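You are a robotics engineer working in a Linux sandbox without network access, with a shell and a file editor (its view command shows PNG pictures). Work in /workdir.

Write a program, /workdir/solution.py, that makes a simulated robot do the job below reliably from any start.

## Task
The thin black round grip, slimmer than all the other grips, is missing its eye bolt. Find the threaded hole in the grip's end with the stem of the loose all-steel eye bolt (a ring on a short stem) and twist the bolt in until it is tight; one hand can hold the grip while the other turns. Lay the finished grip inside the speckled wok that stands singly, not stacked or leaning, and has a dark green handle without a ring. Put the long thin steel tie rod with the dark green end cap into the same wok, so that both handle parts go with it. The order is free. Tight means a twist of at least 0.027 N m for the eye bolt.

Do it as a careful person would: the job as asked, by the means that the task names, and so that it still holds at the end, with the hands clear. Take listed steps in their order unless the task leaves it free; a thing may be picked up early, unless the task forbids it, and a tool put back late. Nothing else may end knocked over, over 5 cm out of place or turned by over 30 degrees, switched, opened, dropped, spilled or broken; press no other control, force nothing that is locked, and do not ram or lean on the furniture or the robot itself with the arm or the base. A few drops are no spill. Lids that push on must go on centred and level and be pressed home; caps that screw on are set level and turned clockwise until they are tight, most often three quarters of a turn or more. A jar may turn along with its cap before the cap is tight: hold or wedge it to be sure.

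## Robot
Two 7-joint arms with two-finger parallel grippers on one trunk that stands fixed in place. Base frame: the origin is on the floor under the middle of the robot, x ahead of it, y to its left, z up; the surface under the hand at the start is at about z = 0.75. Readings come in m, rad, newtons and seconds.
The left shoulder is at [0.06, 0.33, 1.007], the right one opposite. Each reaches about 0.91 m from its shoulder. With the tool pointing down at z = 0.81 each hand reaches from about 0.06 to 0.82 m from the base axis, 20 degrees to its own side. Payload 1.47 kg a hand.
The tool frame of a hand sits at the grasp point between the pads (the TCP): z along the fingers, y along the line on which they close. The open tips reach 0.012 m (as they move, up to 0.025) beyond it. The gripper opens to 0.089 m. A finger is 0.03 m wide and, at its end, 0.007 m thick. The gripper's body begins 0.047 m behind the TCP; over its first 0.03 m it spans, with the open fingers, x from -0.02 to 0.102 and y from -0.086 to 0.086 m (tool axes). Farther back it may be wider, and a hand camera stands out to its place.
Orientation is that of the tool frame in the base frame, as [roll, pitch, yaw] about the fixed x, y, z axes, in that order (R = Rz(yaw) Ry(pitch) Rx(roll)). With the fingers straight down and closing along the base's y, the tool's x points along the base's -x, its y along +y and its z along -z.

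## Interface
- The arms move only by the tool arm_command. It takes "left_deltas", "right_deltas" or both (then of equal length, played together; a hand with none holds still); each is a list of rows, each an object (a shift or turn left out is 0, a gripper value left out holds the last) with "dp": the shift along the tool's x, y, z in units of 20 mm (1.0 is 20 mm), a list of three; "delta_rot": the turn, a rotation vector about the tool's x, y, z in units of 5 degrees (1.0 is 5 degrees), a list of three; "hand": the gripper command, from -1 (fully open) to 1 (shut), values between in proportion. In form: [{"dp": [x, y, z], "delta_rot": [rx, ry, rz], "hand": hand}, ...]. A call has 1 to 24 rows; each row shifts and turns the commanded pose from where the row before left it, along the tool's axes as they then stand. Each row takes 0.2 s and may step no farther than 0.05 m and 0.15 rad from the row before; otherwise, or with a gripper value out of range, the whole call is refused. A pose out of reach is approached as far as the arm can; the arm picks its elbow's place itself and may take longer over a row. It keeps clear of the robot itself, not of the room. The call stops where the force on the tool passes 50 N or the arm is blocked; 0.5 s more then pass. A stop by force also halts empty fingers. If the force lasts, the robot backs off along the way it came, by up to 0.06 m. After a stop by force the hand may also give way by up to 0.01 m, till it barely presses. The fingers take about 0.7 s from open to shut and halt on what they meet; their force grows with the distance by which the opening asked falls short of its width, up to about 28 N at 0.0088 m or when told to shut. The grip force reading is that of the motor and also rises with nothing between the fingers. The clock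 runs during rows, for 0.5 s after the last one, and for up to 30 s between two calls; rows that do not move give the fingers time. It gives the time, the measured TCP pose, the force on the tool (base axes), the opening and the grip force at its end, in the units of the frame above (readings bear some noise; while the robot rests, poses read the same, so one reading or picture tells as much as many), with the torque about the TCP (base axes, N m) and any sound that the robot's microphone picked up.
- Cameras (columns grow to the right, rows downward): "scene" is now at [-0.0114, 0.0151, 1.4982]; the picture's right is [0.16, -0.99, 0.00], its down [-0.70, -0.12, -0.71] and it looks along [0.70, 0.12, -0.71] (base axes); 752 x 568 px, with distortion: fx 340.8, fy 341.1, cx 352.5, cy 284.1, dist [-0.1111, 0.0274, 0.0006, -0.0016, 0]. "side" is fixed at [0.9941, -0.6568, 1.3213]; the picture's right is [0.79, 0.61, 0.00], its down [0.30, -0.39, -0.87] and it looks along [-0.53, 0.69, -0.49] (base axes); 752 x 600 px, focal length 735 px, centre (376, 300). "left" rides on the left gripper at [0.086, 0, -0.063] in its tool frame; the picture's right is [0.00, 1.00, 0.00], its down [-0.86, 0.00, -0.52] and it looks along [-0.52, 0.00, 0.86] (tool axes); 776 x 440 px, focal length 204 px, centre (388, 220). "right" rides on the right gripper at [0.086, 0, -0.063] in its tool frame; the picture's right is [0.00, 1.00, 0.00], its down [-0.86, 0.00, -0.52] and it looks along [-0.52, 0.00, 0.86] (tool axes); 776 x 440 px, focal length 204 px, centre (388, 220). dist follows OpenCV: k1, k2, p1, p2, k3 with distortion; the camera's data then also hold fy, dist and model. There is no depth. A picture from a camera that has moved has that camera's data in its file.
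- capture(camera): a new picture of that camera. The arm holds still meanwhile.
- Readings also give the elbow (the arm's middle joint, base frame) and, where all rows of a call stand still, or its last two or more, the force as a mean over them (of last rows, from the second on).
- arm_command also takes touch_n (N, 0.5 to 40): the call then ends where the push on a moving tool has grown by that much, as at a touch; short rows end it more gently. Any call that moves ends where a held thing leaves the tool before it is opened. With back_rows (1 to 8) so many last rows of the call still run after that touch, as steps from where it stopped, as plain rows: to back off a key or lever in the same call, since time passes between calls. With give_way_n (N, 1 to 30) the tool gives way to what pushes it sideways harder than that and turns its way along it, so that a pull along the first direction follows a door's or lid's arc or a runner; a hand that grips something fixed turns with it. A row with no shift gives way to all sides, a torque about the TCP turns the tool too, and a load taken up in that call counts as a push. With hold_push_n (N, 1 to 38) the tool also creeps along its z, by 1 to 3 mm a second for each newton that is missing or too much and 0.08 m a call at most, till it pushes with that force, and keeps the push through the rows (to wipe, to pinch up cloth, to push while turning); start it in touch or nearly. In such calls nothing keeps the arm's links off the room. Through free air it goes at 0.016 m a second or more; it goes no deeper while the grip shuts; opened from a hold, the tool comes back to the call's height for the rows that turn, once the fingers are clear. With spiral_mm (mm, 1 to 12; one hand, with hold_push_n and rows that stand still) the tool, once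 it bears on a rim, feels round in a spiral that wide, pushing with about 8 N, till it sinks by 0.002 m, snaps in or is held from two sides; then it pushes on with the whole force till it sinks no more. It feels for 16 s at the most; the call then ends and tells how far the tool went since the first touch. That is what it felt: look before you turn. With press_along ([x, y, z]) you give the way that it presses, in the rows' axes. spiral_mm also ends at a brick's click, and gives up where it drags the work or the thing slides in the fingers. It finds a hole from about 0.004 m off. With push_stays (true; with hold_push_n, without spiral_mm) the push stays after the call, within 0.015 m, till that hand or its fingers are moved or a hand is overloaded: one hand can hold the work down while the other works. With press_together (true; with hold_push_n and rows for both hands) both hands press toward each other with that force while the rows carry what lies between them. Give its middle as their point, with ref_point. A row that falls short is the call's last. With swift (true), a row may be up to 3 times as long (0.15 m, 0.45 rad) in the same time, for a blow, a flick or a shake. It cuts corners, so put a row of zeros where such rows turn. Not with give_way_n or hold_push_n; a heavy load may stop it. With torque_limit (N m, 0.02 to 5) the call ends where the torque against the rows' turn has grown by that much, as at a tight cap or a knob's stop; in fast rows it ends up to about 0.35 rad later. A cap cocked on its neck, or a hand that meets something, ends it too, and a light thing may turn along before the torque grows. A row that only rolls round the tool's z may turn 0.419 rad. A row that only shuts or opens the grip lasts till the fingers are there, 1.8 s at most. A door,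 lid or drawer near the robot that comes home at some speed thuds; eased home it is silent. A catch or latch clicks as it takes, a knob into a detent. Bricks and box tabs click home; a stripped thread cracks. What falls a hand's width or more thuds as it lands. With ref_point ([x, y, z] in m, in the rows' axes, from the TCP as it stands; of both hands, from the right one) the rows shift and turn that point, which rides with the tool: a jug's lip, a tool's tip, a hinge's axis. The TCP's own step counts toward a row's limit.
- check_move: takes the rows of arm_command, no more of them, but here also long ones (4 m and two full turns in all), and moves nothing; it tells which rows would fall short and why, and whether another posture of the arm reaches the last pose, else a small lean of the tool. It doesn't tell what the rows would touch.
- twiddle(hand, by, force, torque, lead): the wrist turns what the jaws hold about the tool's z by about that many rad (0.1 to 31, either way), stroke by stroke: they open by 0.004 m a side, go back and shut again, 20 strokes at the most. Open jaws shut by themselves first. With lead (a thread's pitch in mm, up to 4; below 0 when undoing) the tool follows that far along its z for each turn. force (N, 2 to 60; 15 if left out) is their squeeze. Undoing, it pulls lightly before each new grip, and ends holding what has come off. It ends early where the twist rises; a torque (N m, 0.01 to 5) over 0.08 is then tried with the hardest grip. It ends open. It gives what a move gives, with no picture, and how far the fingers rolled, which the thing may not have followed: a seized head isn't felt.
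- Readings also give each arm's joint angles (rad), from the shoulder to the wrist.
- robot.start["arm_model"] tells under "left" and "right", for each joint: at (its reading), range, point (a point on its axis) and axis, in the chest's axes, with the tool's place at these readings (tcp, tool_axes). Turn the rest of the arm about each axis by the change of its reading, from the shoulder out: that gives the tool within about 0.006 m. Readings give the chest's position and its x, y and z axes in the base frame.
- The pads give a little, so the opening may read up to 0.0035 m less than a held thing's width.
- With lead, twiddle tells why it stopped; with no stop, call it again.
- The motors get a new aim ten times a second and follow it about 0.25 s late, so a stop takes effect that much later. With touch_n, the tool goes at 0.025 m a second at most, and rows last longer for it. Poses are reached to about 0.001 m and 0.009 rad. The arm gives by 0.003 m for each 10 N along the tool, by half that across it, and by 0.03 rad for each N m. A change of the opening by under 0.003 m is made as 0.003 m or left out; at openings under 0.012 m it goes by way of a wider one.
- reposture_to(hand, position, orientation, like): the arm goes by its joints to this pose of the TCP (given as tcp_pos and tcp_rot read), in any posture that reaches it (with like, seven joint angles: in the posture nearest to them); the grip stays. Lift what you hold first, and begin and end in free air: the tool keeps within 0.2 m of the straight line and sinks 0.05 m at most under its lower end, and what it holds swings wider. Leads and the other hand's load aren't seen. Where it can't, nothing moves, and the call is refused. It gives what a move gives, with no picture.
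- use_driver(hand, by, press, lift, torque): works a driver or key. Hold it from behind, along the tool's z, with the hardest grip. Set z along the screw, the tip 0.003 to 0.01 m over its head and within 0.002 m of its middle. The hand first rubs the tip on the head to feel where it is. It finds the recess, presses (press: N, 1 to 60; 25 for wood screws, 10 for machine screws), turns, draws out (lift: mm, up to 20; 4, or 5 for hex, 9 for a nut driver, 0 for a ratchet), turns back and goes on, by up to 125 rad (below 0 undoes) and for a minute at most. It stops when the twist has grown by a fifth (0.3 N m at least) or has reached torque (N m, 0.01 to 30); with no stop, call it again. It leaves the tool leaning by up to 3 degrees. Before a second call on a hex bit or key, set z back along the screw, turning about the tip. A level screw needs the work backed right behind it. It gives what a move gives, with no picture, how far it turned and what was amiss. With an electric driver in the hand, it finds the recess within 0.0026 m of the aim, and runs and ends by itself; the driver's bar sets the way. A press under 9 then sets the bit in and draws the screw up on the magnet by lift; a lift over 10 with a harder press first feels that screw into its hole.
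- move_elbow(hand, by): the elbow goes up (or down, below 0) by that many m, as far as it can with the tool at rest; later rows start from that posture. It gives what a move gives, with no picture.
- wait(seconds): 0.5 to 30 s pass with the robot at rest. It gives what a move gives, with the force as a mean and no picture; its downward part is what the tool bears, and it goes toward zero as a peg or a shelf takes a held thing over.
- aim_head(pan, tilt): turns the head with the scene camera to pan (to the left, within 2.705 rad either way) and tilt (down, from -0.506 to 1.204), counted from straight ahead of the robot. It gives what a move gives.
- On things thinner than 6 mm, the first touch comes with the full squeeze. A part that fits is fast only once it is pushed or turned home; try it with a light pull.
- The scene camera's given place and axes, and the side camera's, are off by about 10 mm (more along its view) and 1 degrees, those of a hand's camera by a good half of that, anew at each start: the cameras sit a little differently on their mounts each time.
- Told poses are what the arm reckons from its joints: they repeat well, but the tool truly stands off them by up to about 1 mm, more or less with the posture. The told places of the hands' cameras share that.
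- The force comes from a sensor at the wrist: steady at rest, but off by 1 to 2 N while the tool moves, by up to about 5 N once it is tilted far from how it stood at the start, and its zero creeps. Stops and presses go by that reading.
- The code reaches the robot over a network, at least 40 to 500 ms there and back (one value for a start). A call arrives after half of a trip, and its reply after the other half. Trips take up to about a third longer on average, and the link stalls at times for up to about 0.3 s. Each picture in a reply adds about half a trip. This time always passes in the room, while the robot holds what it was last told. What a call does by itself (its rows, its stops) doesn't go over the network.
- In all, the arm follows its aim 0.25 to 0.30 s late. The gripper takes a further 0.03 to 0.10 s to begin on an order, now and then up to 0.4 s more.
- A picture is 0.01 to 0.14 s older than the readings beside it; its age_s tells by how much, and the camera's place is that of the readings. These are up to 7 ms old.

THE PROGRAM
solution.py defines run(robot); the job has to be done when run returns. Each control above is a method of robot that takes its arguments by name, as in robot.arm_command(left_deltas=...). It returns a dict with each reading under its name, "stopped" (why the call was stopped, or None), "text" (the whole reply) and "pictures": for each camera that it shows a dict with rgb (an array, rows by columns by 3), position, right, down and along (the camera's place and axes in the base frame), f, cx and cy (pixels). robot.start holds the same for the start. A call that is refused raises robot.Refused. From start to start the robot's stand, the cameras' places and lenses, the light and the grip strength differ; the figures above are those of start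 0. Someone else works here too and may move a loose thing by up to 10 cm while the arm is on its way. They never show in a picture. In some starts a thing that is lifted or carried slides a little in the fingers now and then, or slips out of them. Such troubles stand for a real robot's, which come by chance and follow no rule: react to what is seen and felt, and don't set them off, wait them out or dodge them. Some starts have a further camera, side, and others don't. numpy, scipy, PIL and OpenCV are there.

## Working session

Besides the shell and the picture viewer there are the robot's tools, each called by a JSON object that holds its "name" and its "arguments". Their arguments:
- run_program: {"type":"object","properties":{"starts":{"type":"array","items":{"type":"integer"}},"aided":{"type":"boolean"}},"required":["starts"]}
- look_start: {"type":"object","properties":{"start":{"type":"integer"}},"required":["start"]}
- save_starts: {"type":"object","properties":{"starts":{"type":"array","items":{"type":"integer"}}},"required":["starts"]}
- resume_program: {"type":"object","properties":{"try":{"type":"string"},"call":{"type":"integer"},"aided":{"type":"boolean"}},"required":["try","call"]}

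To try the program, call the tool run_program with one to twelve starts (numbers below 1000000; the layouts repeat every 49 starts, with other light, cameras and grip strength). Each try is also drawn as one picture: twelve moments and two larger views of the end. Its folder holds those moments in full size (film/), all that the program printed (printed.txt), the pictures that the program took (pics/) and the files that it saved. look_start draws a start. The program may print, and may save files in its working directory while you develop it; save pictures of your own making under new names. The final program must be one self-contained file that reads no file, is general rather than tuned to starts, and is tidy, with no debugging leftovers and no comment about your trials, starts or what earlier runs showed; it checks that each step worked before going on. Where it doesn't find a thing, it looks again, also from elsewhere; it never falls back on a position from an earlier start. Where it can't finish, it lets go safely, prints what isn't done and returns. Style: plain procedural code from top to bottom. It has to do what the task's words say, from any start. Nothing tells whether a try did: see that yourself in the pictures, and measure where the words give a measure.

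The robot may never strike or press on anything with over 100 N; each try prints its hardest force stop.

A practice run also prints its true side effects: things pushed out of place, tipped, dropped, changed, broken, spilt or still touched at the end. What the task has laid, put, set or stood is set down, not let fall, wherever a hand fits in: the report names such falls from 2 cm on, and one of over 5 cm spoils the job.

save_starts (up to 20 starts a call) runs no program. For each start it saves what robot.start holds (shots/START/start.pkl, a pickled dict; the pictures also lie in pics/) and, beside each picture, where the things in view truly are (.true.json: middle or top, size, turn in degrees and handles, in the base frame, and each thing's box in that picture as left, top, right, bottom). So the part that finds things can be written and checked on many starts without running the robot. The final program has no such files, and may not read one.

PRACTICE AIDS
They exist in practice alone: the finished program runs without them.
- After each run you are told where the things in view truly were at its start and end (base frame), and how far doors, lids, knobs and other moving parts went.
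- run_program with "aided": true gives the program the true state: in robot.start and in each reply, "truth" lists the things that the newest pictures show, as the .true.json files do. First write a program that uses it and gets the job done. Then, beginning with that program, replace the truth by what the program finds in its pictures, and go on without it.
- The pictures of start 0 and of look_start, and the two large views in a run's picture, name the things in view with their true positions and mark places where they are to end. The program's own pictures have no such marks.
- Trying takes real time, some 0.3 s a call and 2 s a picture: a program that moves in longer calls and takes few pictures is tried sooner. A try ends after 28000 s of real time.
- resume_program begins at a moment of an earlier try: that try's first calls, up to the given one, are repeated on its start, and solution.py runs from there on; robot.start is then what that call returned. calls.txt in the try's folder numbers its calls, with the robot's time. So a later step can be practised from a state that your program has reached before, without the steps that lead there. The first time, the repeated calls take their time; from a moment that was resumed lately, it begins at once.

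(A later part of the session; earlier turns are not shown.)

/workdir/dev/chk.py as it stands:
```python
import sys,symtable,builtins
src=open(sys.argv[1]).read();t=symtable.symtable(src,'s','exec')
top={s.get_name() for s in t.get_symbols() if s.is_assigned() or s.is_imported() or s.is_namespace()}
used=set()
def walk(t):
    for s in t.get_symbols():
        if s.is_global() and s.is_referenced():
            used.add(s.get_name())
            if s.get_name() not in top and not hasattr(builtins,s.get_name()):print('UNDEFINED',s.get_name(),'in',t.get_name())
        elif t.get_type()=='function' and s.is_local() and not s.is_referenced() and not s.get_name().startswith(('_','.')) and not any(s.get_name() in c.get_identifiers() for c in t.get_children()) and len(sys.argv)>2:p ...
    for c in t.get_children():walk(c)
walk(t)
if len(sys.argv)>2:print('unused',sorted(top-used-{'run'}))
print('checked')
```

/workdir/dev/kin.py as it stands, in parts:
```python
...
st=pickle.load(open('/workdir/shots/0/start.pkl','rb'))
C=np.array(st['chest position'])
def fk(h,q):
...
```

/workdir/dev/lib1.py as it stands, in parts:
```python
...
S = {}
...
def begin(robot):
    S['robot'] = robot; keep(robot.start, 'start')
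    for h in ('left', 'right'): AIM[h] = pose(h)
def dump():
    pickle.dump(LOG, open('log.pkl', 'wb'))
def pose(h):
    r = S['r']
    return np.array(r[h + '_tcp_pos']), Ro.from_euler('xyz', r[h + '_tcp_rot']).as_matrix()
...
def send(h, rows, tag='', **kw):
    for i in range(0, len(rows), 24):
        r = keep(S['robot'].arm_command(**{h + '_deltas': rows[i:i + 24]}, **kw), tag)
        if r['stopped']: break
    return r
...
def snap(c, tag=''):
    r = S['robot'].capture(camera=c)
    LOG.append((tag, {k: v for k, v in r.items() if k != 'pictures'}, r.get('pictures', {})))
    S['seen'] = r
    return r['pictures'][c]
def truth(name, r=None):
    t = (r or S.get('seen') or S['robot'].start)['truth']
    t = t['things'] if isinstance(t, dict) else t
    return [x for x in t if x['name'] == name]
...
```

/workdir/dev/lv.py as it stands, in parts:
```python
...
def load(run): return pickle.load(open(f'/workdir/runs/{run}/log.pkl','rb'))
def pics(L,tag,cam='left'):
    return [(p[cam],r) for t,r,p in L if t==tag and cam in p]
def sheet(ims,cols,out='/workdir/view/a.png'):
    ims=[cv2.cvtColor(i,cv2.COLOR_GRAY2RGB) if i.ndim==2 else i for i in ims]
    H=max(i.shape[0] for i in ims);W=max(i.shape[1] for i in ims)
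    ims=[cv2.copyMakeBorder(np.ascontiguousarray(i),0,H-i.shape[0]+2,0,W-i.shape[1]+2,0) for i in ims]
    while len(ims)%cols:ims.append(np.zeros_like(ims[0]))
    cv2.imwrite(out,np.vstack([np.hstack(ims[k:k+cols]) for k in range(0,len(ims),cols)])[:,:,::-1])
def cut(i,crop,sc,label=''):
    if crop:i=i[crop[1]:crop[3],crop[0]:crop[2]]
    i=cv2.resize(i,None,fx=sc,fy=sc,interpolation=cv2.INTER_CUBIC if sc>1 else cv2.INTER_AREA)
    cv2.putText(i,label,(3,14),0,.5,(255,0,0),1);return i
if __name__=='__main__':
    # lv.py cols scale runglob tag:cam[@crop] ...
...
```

View /workdir/view/a.png

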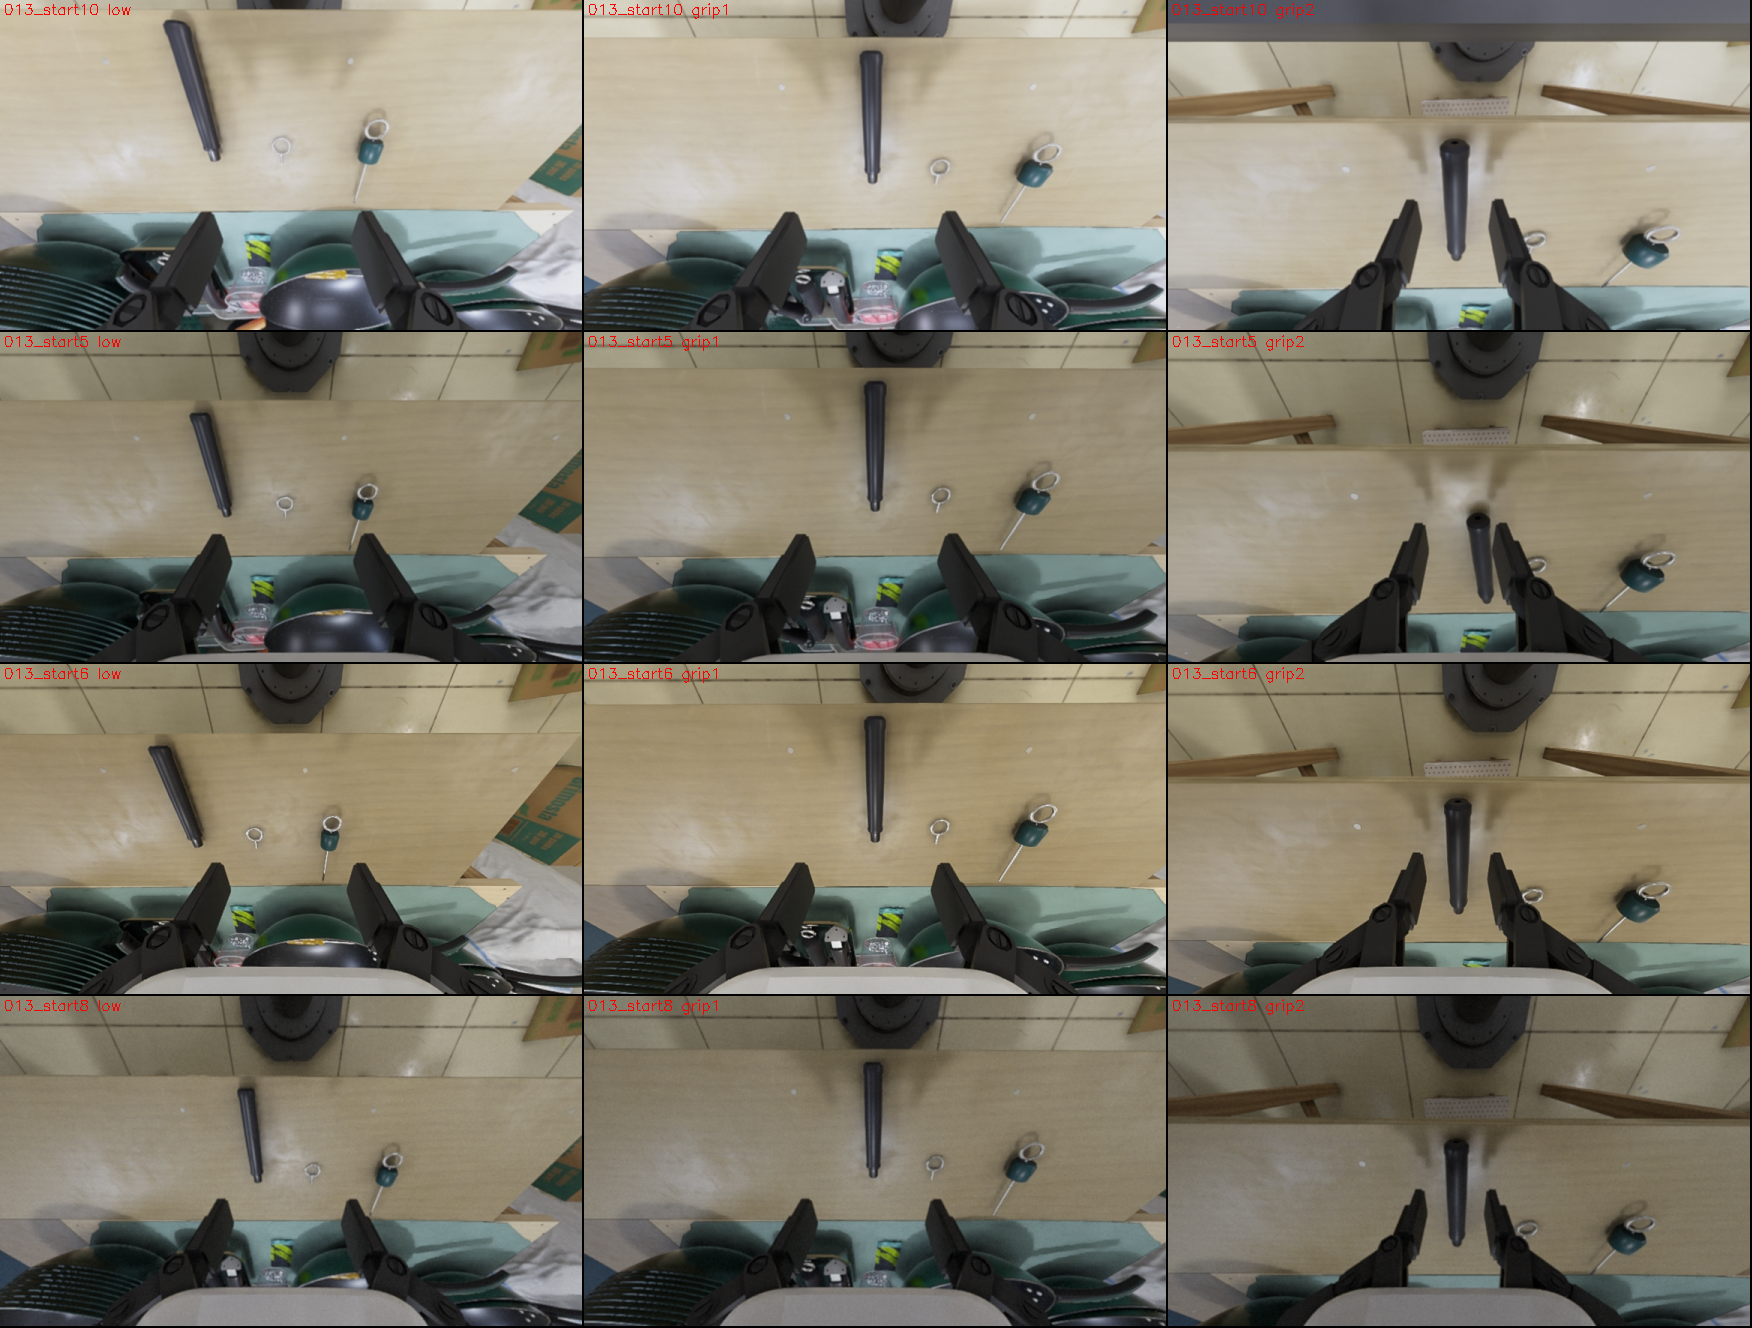

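```bash
cd /workdir && python3 dev/lv.py 4 2 '012_start[123]' upright@290,90,490,300 pre@290,90,490,300 touch@290,90,490,300 pre:right@290,130,490,340
```

```text
(no output)
```

View /workdir/view/a.png

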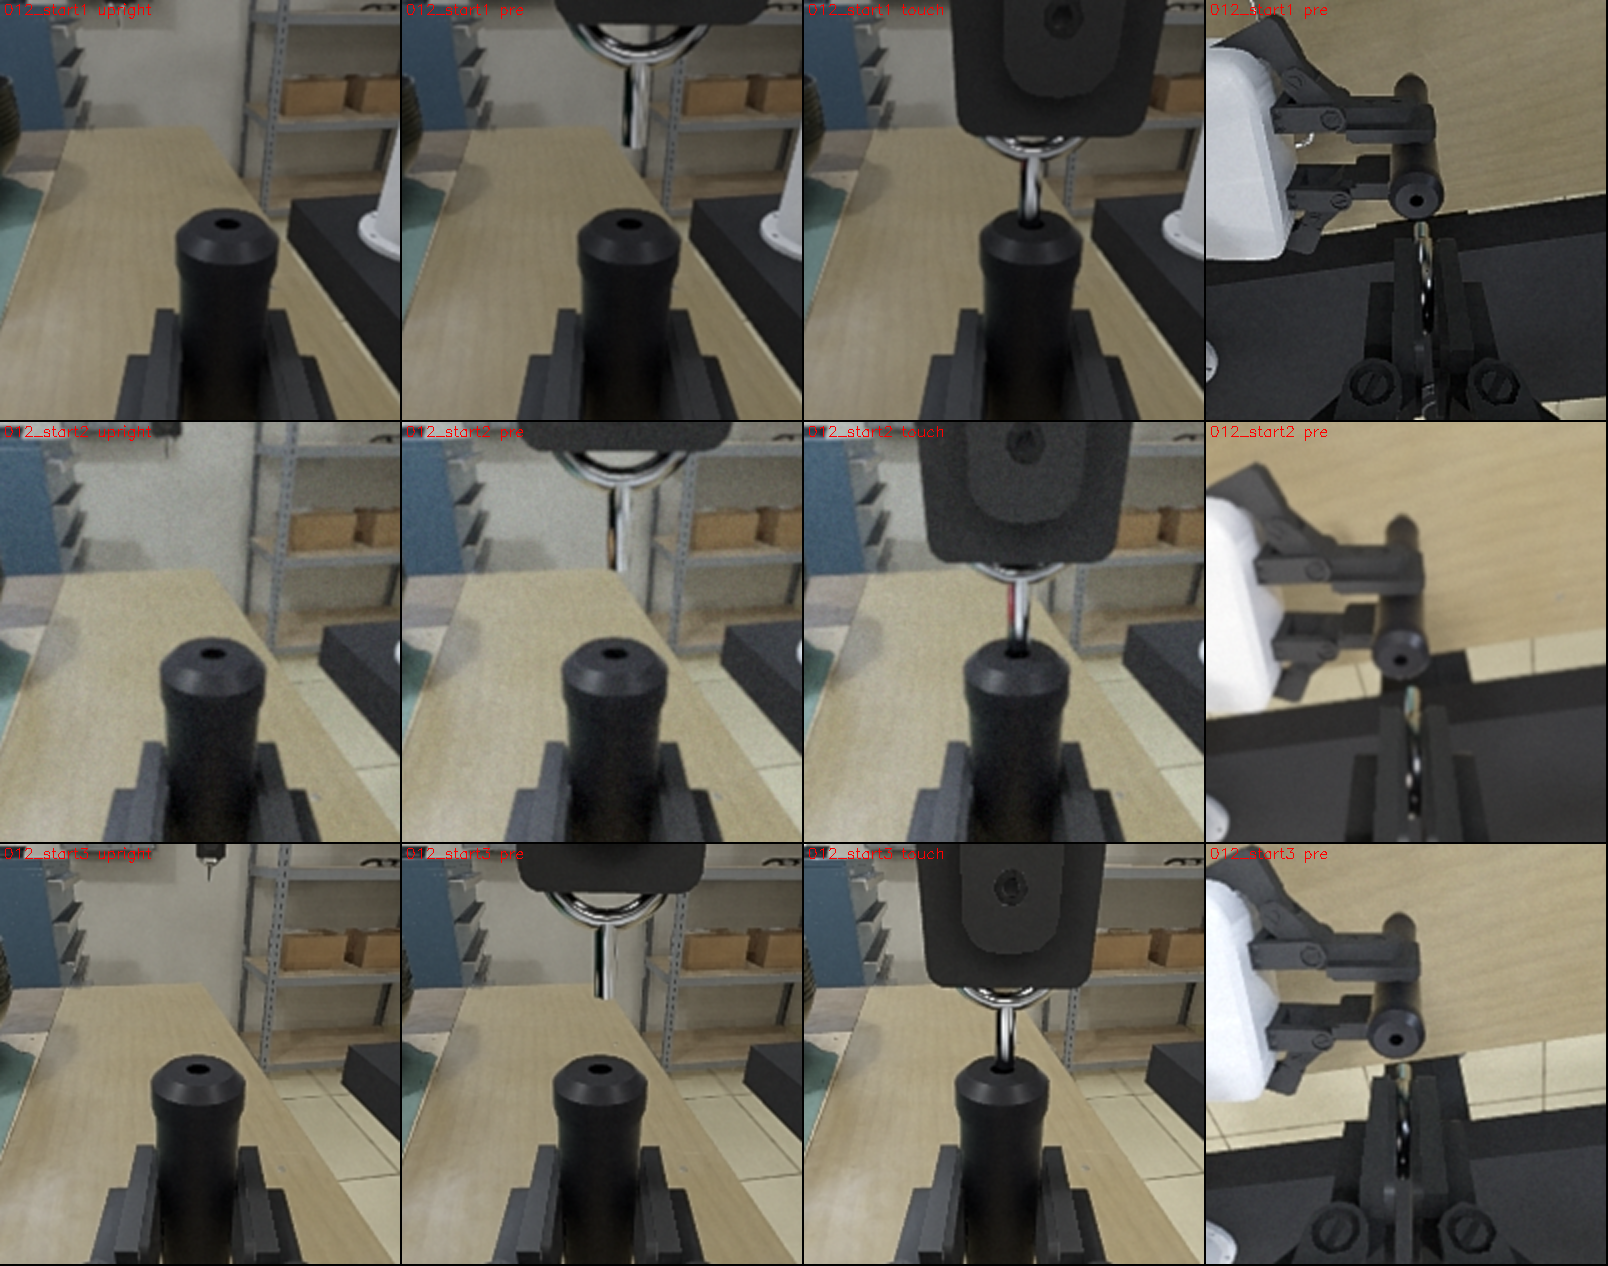

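```bash
cd /workdir && for s in 1 2 3; do tail -4 runs/012_start$s/calls.txt | cut -c1-200; done; tail -12 runs/012_start1/printed.txt | cut -c1-400; cat dev/e9.py | head -80
```

```text
57 89.0 s capture
58 89.6 s capture
59 93.0 s arm_command
60 93.4 s capture
57 78.4 s capture
58 78.6 s capture
59 81.7 s arm_command
60 81.9 s capture
57 94.7 s capture
58 95.4 s capture
59 98.9 s arm_command
60 99.4 s capture
   IN  thin round grip left [-29.4  -0.3  15.3] -90.0 90 0.022
level left t 83.0 [0.3687, -0.0197, 0.8897] e [ 1.7  0.3 -0.3] [ 0.    -0.     0.002] F [-0.1, 0.2, -0.8] T [-0.12, 0.01, 0.08] w 0.022 27.7 q [ 0.91  0.46 -0.62  2.44  1.82  1.75 -2.77] None
   IN  thin round grip left [-29.7   0.   15.5] -11.0 0 0.022
above right t 86.5 [0.3638, -0.0954, 1.0322] e [-0.4  0.4  0.1] [0.001 0.003 0.002] F [0.0, 0.0, -0.6] T [0.01, 0.0, -0.01] w 0.0044 26.1 q [ 0.56 -0.32  0.09  2.18  0.03  1.29  0.8 ] None
above right t 88.6 [0.3638, -0.0358, 0.9973] e [-0.4 -0.   0.2] [0.002 0.003 0.001] F [0.0, -0.2, -0.6] T [0.04, 0.01, 0.0] w 0.0044 26.1 q [ 0.59 -0.18  0.17  2.14  0.04  1.18  0.92] None
   IN  eye bolt right [ 1.3  0.  24.3] -10.0 0 0.0044
   IN  thin round grip left [-29.7   0.3  15.6] -11.0 0 0.022
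{'name': 'eye bolt', 'centre': [0.365, -0.036, 0.973], 'size': [0.031, 0.006, 0.043], 'yaw': -10.0, 'tilt': 0, 'foot_top_z': [0.951, 0.994]} [{'name': 'thin round grip', 'centre': [0.365, -0.035, 0.86], 'size': [0.022, 0.022, 0.148], 'yaw': -11.0, 'tilt': 0, 'foot_top_z': [0.786, 0.934]}]
touch right t 93.0 [0.364, -0.0356, 0.9796] e [-0.2  0.2 12.5] [0.001 0.003 0.002] F [0.2, 0.1, 0.0] T [0.0, 0.01, 0.0] w 0.0044 26.3 q [ 0.59 -0.16  0.17  2.18  0.04  1.13  0.92] stopped in row 11 (right hand): the force on the tool changed by as much as was asked; the commanded pose now lies on the row's line, as far along as the tool got
   IN  eye bolt right [ 2.1  0.1 24.6] -10.0 0 0.0044
   IN  thin round grip left [-29.1   0.5  15.5] -11.0 0 0.022
{'name': 'eye bolt', 'centre': [0.366, -0.036, 0.955], 'size': [0.031, 0.006, 0.043], 'yaw': -10.0, 'tilt': 0, 'foot_top_z': [0.934, 0.977]} [{'name': 'thin round grip', 'centre': [0.366, -0.035, 0.86], 'size': [0.022, 0.022, 0.148], 'yaw': -11.0, 'tilt': 0, 'foot_top_z': [0.786, 0.934]}]
def brief(tag):
    r = S['r']; print(tag, r['time'], r['right_tcp_pos'], r['right_joint angles'][6], r['right_force'], r['right_ft_torque'], r['left_ft_torque'], r['right_grip_width'], r['stopped'], [l for l in r['text'].split('\n') if 'heard' in l])
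def run(robot):
    begin(robot)
    try:
        send('right', [{}] * 3); brief('still')
        for k in range(22):
            r = send('right', [{'delta_rot': [0, 0, 0.6 if k < 10 else 1.2]}, {}, {}]); brief('turn')
            if 'crack' in r['text']: break
        snap('left'); print(min(truth('eye bolt'), key=lambda t: t['centre'][0]), truth('thin round grip'))
    finally:
        dump()
```

```bash
cd /workdir && cat > dev/e12.py <<'E'
def show(h, tag=''): pass
def brief(tag):
    r = S['r']; p, R = pose('right')
    b = truth('eye bolt', r); g = truth('thin round grip', r)
    b = min(b, key=lambda t: t['centre'][0]); d = np.array(b['centre']) - g[0]['centre']
    print(tag, r['time'], np.round((p - S['p0']) * 1e3, 1), round(r['right_joint angles'][6], 2), r['right_force'], r['right_ft_torque'][2], r['right_grip_width'], np.round(d * 1e3), b['tilt'], str(r['stopped'])[:20], [l for l in r['text'].split('\n') if 'heard' in l])
def run(robot):
    begin(robot); S['p0'] = pose('right')[0]
    try:
        send('right', [{}] * 2); brief('still')
        r = send('right', [{}] * 2, hold_push_n=8, spiral_mm=4); brief('spiral'); print([l for l in r['text'].split('\n') if not l.startswith(('left', 'right_', 'right j', 'chest', 'head', 'time'))])
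        snap('left', 'in')
        send('right', [{'delta_rot': [0, 0, 3]}] * 7, hold_push_n=4, torque_limit=0.08); brief('engage')
        for k in range(16):
            F1 = np.array(S['r']['right_force'])
            if k == 0: F0 = np.zeros(3)
            c = (F0 + F1) / 2 / 1400; c[2] = 0
            dp = (pose('right')[1].T @ c / 0.02).tolist()
            send('right', [{'hand': 0.0}, {'dp': dp}] + [{'delta_rot': [0, 0, -4.5]}] * 8 + [{}, {'hand': 1.0}, {}])
            F0 = np.array(S['r']['right_force'])
            if k < 4: brief('shut')
            r = send('right', [{'delta_rot': [0, 0, 3], 'dp': [0, 0, 0.0005 / 12 / 0.02]}] * 12, torque_limit=0.1); brief('turn')
            if r['stopped']: break
        for k in range(12):
            r = send('right', [{'delta_rot': [0, 0, 0.8]}, {}, {}]); brief('snug')
            if r['right_ft_torque'][2] > 0.15: break
        send('right', [{'hand': 0.0}, {}]); brief('open'); snap('left', 'done')
    finally:
        dump()
E
cat dev/lib1.py dev/e12.py > solution.py; python3 dev/chk.py solution.py
```

```text
checked
```

{"name": "resume_program", "arguments": {"try": "012_start1", "call": 59, "aided": true}}

```text
start 1: the program ran to its end; ended at 218 s after 33 calls; force stops 0; side effects: grip is still touched; picture: runs/015_start1/film.png
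truly, at the start (base frame, m): thin round grip middle [0.306, -0.155, 0.761], turned -90.0 degrees; wok top [0.687, 0.048, 0.753], turned -75.0 degrees; handle tie rod middle [0.392, 0.063, 0.764], turned -90.0 degrees; speckled wok middle [0.687, 0.048, 0.794], turned -75.0 degrees; nut middle [0.629, 0.195, 0.815], turned 16.0 degrees; tie rod end cap middle [0.365, 0.063, 0.764], slid to 0.0002 (shut 0.0, open 0.08); wok handle middle [0.623, 0.28, 0.811], turned -74.0 degrees; eye bolt middle [0.588, -0.288, 0.796], turned -90.0 degrees; eye bolt middle [0.369, -0.06, 0.752], turned -90.0 degrees; eye bolt middle [0.601, -0.239, 0.77], turned -90.0 degrees; eye bolt middle [0.607, -0.305, 0.77], turned -90.0 degrees; eye bolt middle [0.589, -0.338, 0.77], turned -90.0 degrees; thick round grip middle [0.673, -0.288, 0.796], turned -90.0 degrees; patterned rag middle [0.631, -0.122, 0.752], its own corners [[0.563, -0.136, 0.755], [0.57, -0.1, 0.753], [0.694, -0.109, 0.753], [0.688, -0.145, 0.755]], 41% lying open; wok handle middle [0.697, -0.23, 0.793], turned -175.0 degrees; eyeless round grip middle [0.67, -0.272, 0.77], turned -90.0 degrees
truly, at the end (base frame, m): thin round grip middle [0.365, -0.034, 0.86], turned -24.0 degrees; wok top [0.687, 0.048, 0.753], turned -75.0 degrees; handle tie rod middle [0.392, 0.063, 0.764], turned -90.0 degrees; speckled wok middle [0.687, 0.048, 0.794], turned -75.0 degrees; eye bolt middle [0.366, -0.035, 0.945], turned -23.0 degrees; tie rod end cap middle [0.365, 0.063, 0.764], slid to 0.0002 (shut 0.0, open 0.08); patterned rag middle [0.631, -0.122, 0.752], its own corners [[0.563, -0.136, 0.755], [0.57, -0.1, 0.753], [0.694, -0.109, 0.753], [0.688, -0.145, 0.755]], 41% lying open; eye bolt middle [0.601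, -0.239, 0.77], turned -90.0 degrees; screw middle [0.63, 0.189, 0.818], turned 15.0 degrees; nut middle [0.629, 0.195, 0.815], turned 16.0 degrees; screwdriver middle [0.692, 0.077, 0.773], turned 6.0 degrees; eye bolt middle [0.588, -0.288, 0.796], turned -90.0 degrees; eye bolt middle [0.607, -0.305, 0.77], turned -90.0 degrees; nut middle [0.713, -0.167, 0.757], turned -71.0 degrees; wok handle middle [0.623, 0.28, 0.811], turned -74.0 degrees; thick round grip middle [0.687, -0.239, 0.77], turned -90.0 degrees
truly, parts that move: tie rod end cap slides from 0 (shut) to 80 (open) mm: 0.2 at the start, 0.2 to 0.2 on the way, 0.2 at the end
still 94.3 [-1.3  0.   0.3] 0.92 [-0.1, 0.2, -0.2] 0.0 0.0044 [-1. -1. 95.] 0 None []
spiral 112.3 [-1.5 -0.4 -6.2] 0.91 [1.5, 1.3, 6.3] 0.01 0.0044 [-1. -1. 90.] 1 None []
['the right tool went since the first touch: [-0.0011, -0.0012, 0.0009]']
engage 115.3 [-1.1 -0.6 -5.2] 2.72 [5.0, 2.9, 3.6] 0.0 0.0044 [-1. -1. 90.] 1 None []
shut 120.2 [ -0.5  -1.9 -10.1] -0.39 [2.8, -0.9, -0.4] -0.02 0.0044 [-1. -1. 90.] 1 None []
turn 123.5 [-0.6 -0.4 -9.8] 2.71 [4.7, 3.1, -0.5] 0.0 0.0044 [-1. -1. 90.] 0 None []
shut 128.7 [  1.3  -0.4 -10. ] -0.4 [0.2, -0.2, -0.7] -0.01 0.0044 [-1. -1. 90.] 1 None []
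turn 132.0 [  1.5   0.1 -10.2] 2.7 [0.6, 2.0, -0.5] -0.01 0.0044 [ 0. -1. 89.] 0 None []
shut 136.5 [  1.4   0.4 -10.1] -0.4 [0.1, -0.5, -0.5] 0.01 0.0044 [ 0. -1. 89.] 1 None []
turn 139.8 [  1.5   0.6 -10.2] 2.71 [0.0, -0.5, -0.5] -0.01 0.0044 [ 0. -1. 89.] 0 None []
shut 144.5 [  1.5   0.1 -10.1] -0.41 [-0.2, 0.7, -0.5] 0.0 0.0044 [ 0. -2. 89.] 1 None []
turn 148.0 [  1.4   0.1 -10.1] 2.71 [-0.3, -0.8, -0.6] -0.01 0.0044 [ 0. -1. 89.] 0 None []
turn 156.1 [  1.6   0.5 -10.1] 2.71 [0.6, 0.8, -0.6] -0.02 0.0044 [ 0.  0. 88.] 0 None []
turn 164.4 [  1.7   0.6 -10.2] 2.72 [-0.5, 0.0, -0.8] -0.02 0.0044 [ 1. -1. 88.] 0 None []
turn 172.4 [ 1.6  0.3 -9.8] 2.7 [0.0, 0.8, -0.6] -0.01 0.0044 [ 0.  0. 87.] 0 None []
turn 180.4 [ 1.8  0.4 -9.9] 2.7 [-0.4, -0.5, -0.7] -0.01 0.0044 [ 0.  0. 87.] 0 None []
turn 188.4 [  1.7   0.3 -10. ] 2.71 [0.3, 0.4, -0.6] -0.01 0.0044 [ 0.  0. 86.] 0 None []
turn 196.5 [  1.7   0.  -10.2] 2.71 [0.0, 1.4, -0.6] -0.01 0.0044 [ 0.  0. 86.] 0 None []
turn 204.5 [  1.6   0.6 -10. ] 2.72 [0.1, -0.4, -0.7] -0.01 0.0044 [ 1.  0. 85.] 0 None []
turn 211.3 [ 1.7  0.8 -9.9] 0.93 [1.2, 0.6, -0.2] 0.02 0.0044 [ 0. -1. 85.] 0 stopped in row 7 (ri []
snug 212.9 [ 2.   0.3 -9.7] 0.99 [0.7, 0.5, -0.4] 0.03 0.0044 [ 0. -1. 85.] 0 None []
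snug 214.4 [ 2.1  0.4 -9.7] 1.07 [0.1, 0.3, -0.5] 0.02 0.0044 [ 0. -1. 85.] 0 None []
snug 215.9 [ 2.1  0.4 -9.7] 1.13 [-0.2, 0.0, -0.4] 0.16 0.0044 [ 0. -1. 85.] 0 None []
open 217.7 [ 2.1  0.4 -9.7] 1.14 [-0.4, 0.1, -0.5] -0.02 0.044 [ 1. -1. 85.] 0 None []
```

```bash
cd /workdir && python3 - <<'E'
import sys;sys.path.insert(0,'dev')
from lv import *
L=load('015_start1')
for t,r,p in L[1:8]+L[-7:-5]:
    if 'time' in r: print(r['right_tcp_pos'],r['left_tcp_pos'],r['right_force'],r['left_force'],r['stopped'],[l for l in r['text'].split('\n') if not l.startswith(('left', 'right_', 'right j', 'chest', 'head', 'time'))])
E
python3 dev/lv.py 2 2 '015*' in@290,90,490,300 done@290,90,490,300
```

```text
[0.3631, -0.0354, 0.9799] [0.3682, -0.0196, 0.889] [-0.1, 0.2, -0.2] [-0.3, 0.1, -1.0] None []
[0.3629, -0.0358, 0.9734] [0.368, -0.0199, 0.8882] [1.5, 1.3, 6.3] [-1.6, -1.3, -7.9] None ['the right tool went since the first touch: [-0.0011, -0.0012, 0.0009]']
[0.3633, -0.036, 0.9744] [0.3654, -0.0219, 0.8889] [5.0, 2.9, 3.6] [-5.4, -2.7, -4.8] None []
[0.3639, -0.0373, 0.9695] [0.3671, -0.0192, 0.889] [2.8, -0.9, -0.4] [-2.8, 1.5, -0.3] None []
[0.3638, -0.0358, 0.9698] [0.3655, -0.022, 0.8899] [4.7, 3.1, -0.5] [-4.6, -3.2, 1.4] None []
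[0.3657, -0.0358, 0.9696] [0.3679, -0.0195, 0.8891] [0.2, -0.2, -0.7] [-0.3, 0.4, -0.6] None []
[0.3662, -0.0344, 0.97] [0.368, -0.0194, 0.8897] [0.3, 0.2, -0.6] [-0.4, 0.3, -1.1] None []
[0.3661, -0.0346, 0.9697] [0.3672, -0.0197, 0.8895] [1.2, 0.6, -0.2] [-1.4, -0.2, -0.4] stopped in row 7 (right hand): the torque grew by the amount asked; the commanded pose is now the measured one ['stopped in row 7 (right hand): the torque grew by the amount asked; the commanded pose is now the measured one']
```

View /workdir/view/a.png

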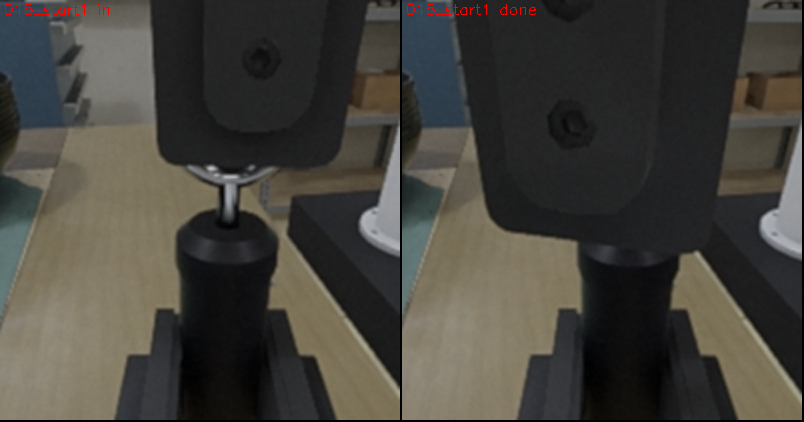

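```bash
cd /workdir && cat > dev/v0.py <<'E'
import sys;sys.path.insert(0,'/workdir/dev')
from lv import *
from scipy.spatial.transform import Rotation as Ro
np.set_printoptions(precision=2,suppress=True,linewidth=200)
RUNS=['012_start1','012_start2','012_start3','012_start4']+['013_start%d'%k for k in range(5,11)]
def things(r,name):
    t=r['truth'];t=t['things'] if isinstance(t,dict) else t
    return [x for x in t if x['name']==name]
E
python3 - <<'E'
exec(open('/workdir/dev/v0.py').read())
ims=[]
for run in RUNS:
    L=load(run);p=(pics(L,'bolt0')+pics(L,'low'))[0][0];g=p['rgb'].astype(np.float32).mean(2)
    for c0 in (300,490):
        w=g[235:300,c0-35:c0+35];t=(np.median(w[:5])*0.5)
        rr=np.where((w<t).sum(1)>=4)[0][0];cc=int(np.where(w[rr+2]<t)[0].mean())
        r0=235+rr;c=c0-35+cc
        ims.append(cut(p['rgb'],(c-20,r0-8,c+20,r0+24),8,f'{c},{r0}'))
sheet(ims,4)
E
```

```text
(no output)
```

View /workdir/view/a.png

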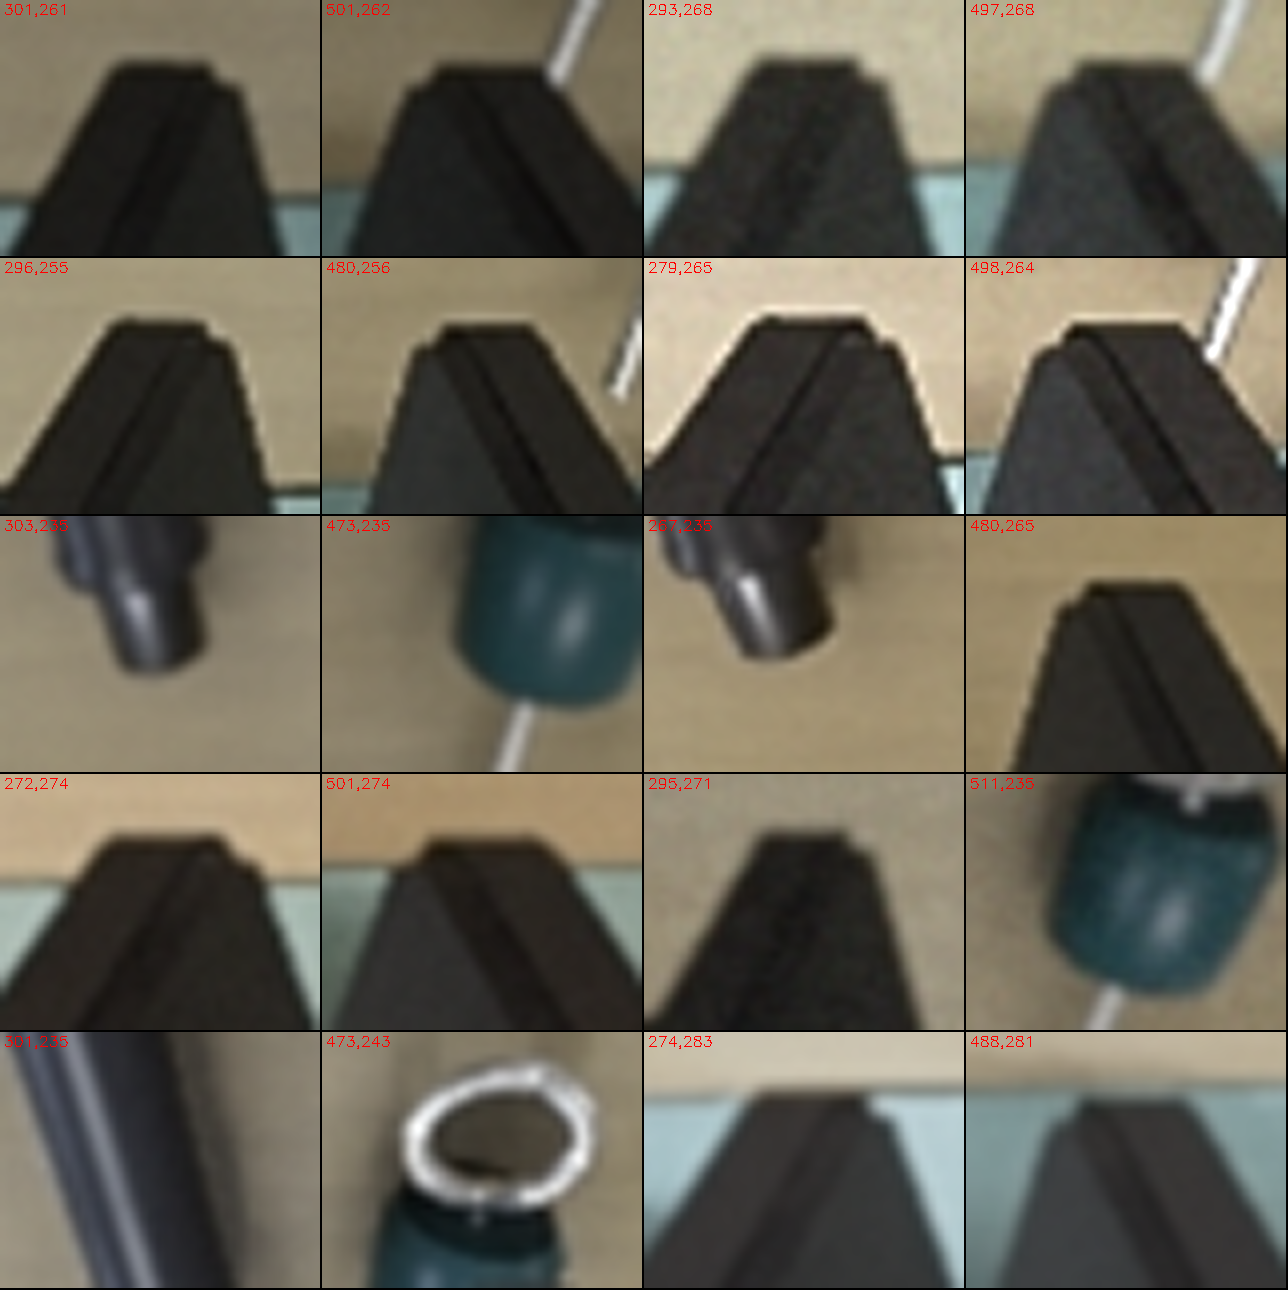

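```bash
cd /workdir && cat > dev/v1.py <<'E'
exec(open('/workdir/dev/v0.py').read())
TIP = np.array([0.0135, 0.0490, 0.012])
def fingertip(grey, side):
    outline = np.array([[-6, 0], [6, 0], [7, 2], [9.5, 3], [13, 17], [-16.5, 17]]) * [-side, 1] + [18, 7]
    shape = np.ones((96, 144), np.uint8) * 255
    cv2.fillPoly(shape, [np.int32(outline * 4)], 0)
    left, top = 388 + side * 100 - 60, 225
    window = cv2.resize(grey[top:top + 100, left:left + 120], None, fx=4, fy=4, interpolation=cv2.INTER_CUBIC)
    _, score, _, at = cv2.minMaxLoc(cv2.matchTemplate(window, cv2.GaussianBlur(np.float32(shape), (0, 0), 3), cv2.TM_CCOEFF_NORMED))
    return score, np.array(at) / 4 + [left + 18, top + 7]
def mount(pic, grey, TIP=TIP):
    (s0, a), (s1, b) = fingertip(grey, -1), fingertip(grey, 1)
    depth = pic['f'] * 2 * TIP[1] / np.linalg.norm(b - a)
    seen = np.r_[((a + b) / 2 - [pic['cx'], pic['cy']]) / pic['f'], 1] * depth
    ax = np.array([[0, 1, 0], [-0.856, 0, -0.517], [-0.517, 0, 0.856]])
    told = ax @ (TIP * [1, 0, 1] - [0.086, 0, -0.0637])
    roll = Ro.from_rotvec([0, 0, np.arctan2(*(b - a)[::-1])]).as_matrix()
    return min(s0, s1), roll, told - roll.T @ seen
def fixed(pic, m):
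    ax = np.array([pic['right'], pic['down'], pic['along']])
    return dict(pic, axes=m[1] @ ax, position=np.array(pic['position']) + ax.T @ m[2])
def project(pic, p):
    q = (p - pic['position']) @ pic['axes'].T
    return q[..., :2] / np.maximum(q[..., 2:], 1e-3) * pic['f'] + [pic['cx'] - 0.5, pic['cy'] - 0.5]
def top_view(pic, z, low, high, res):
    x, y = np.meshgrid(np.arange(low[0], high[0], res), np.arange(low[1], high[1], res))
    px = np.float32(project(pic, np.dstack([x, y, np.full_like(x, z)])))
    return cv2.remap(pic['rgb'], px, None, cv2.INTER_CUBIC, borderMode=cv2.BORDER_REPLICATE)
def calib(L, TIP=TIP):
    ps = [p for t in ('bolt0', 'low', 'grip1', 'grip0') for p, r in pics(L, t) if t != 'grip0' or 0]
    g = np.max([np.float32(p['rgb']).mean(2) for p in ps[:2]], 0)
    return mount(ps[0], g, TIP)
if __name__ == '__main__':
    ims = []
    for run in RUNS:
        L = load(run); m = calib(L)
        print(run, round(m[0], 3), np.degrees(np.arcsin(m[1][1, 0])).round(2), m[2] * 1e3, [round(mount(p, np.float32(p['rgb']).mean(2))[0], 2) for t in ('survey', 'bolt0', 'low', 'grip1') for p, r in pics(L, t)])
        for t in ('survey', 'grip1', 'bolt0', 'low', 'bolt1')[:]:
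            for p, r in pics(L, t):
                b = things(r, 'eye bolt')
                if not b: continue
                c = np.array(min(b, key=lambda t: t['centre'][0])['centre'])[:2] - [0.006, 0]
                v = top_view(fixed(p, m), 0.7525, c - 0.03, c + 0.03, 0.0005)
                cv2.drawMarker(v, (60, 60), (255, 0, 0), 0, 6); ims.append(cut(v, None, 1, t))
    sheet(ims, 12)
E
python3 dev/v1.py
```

```text
012_start1 0.946 0.07 [-6.71  2.76  2.1 ] [0.68, 0.92, 0.96]
012_start2 0.963 0.0 [-3.6   0.34  4.19] [0.7, 0.94, 0.97]
012_start3 0.979 0.39 [-0.13  3.82 -6.47] [0.71, 0.96, 0.99]
012_start4 0.885 -0.07 [-0.43  3.36 10.7 ] [0.62, 0.88]
013_start5 0.978 -0.28 [-1.16 -0.7   3.34] [0.71, 0.97, 0.98]
013_start6 0.992 0.15 [ 1.66 -0.02 -1.81] [0.69, 0.99, 0.99]
013_start7 0.926 0.06 [ 0.35  0.38 14.8 ] [0.62, 0.91, 0.92]
013_start8 0.959 0.24 [  2.81  -5.78 -11.74] [0.65, 0.96, 0.96]
013_start9 0.953 -0.42 [6.25 0.2  4.9 ] [0.72, 0.69, 0.95]
013_start10 0.968 -0.2 [ 3.01 -5.14  8.88] [0.66, 0.96, 0.97]
```

View /workdir/view/a.png

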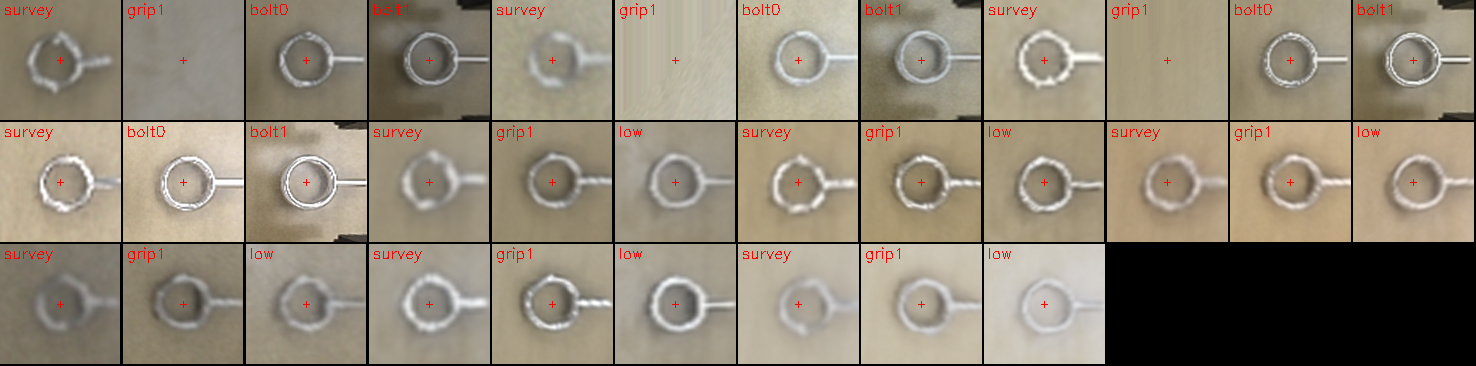

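```bash
cd /workdir && python3 - <<'E'
__name__='x';exec(open('/workdir/dev/v1.py').read())
ims=[]
def grid(v,res,half):
    v=cv2.resize(v,None,fx=2,fy=2,interpolation=cv2.INTER_CUBIC);s=2/res/1000
    for k in range(-200,200,10):
        x=int((k+half[0]*1000)*s);y=int((k+half[1]*1000)*s)
        cv2.line(v,(x,0),(x,12 if k%50==0 else 5),(255,0,0));cv2.line(v,(0,y),(12 if k==0 else 5,y),(255,0,0))
    return v
for run in ('012_start3','013_start6','013_start10'):
    L=load(run);m=calib(L)
    for t,name,z,half in (('grip1','thin round grip',.761,np.array([.1,.025])),('grip2','thin round grip',.761,np.array([.1,.025])),('bolt0' if '012' in run else 'low','tie rod end cap',.764,np.array([.11,.025])),('survey','tie rod end cap',.764,np.array([.11,.025]))):
        p,r=pics(L,t)[0];c=np.array(things(r,name)[0]['centre'])[:2]
        ims.append(grid(top_view(fixed(p,m),z,c-half,c+half,.0005),.0005,half))
sheet(ims,2)
E
```

```text
(no output)
```

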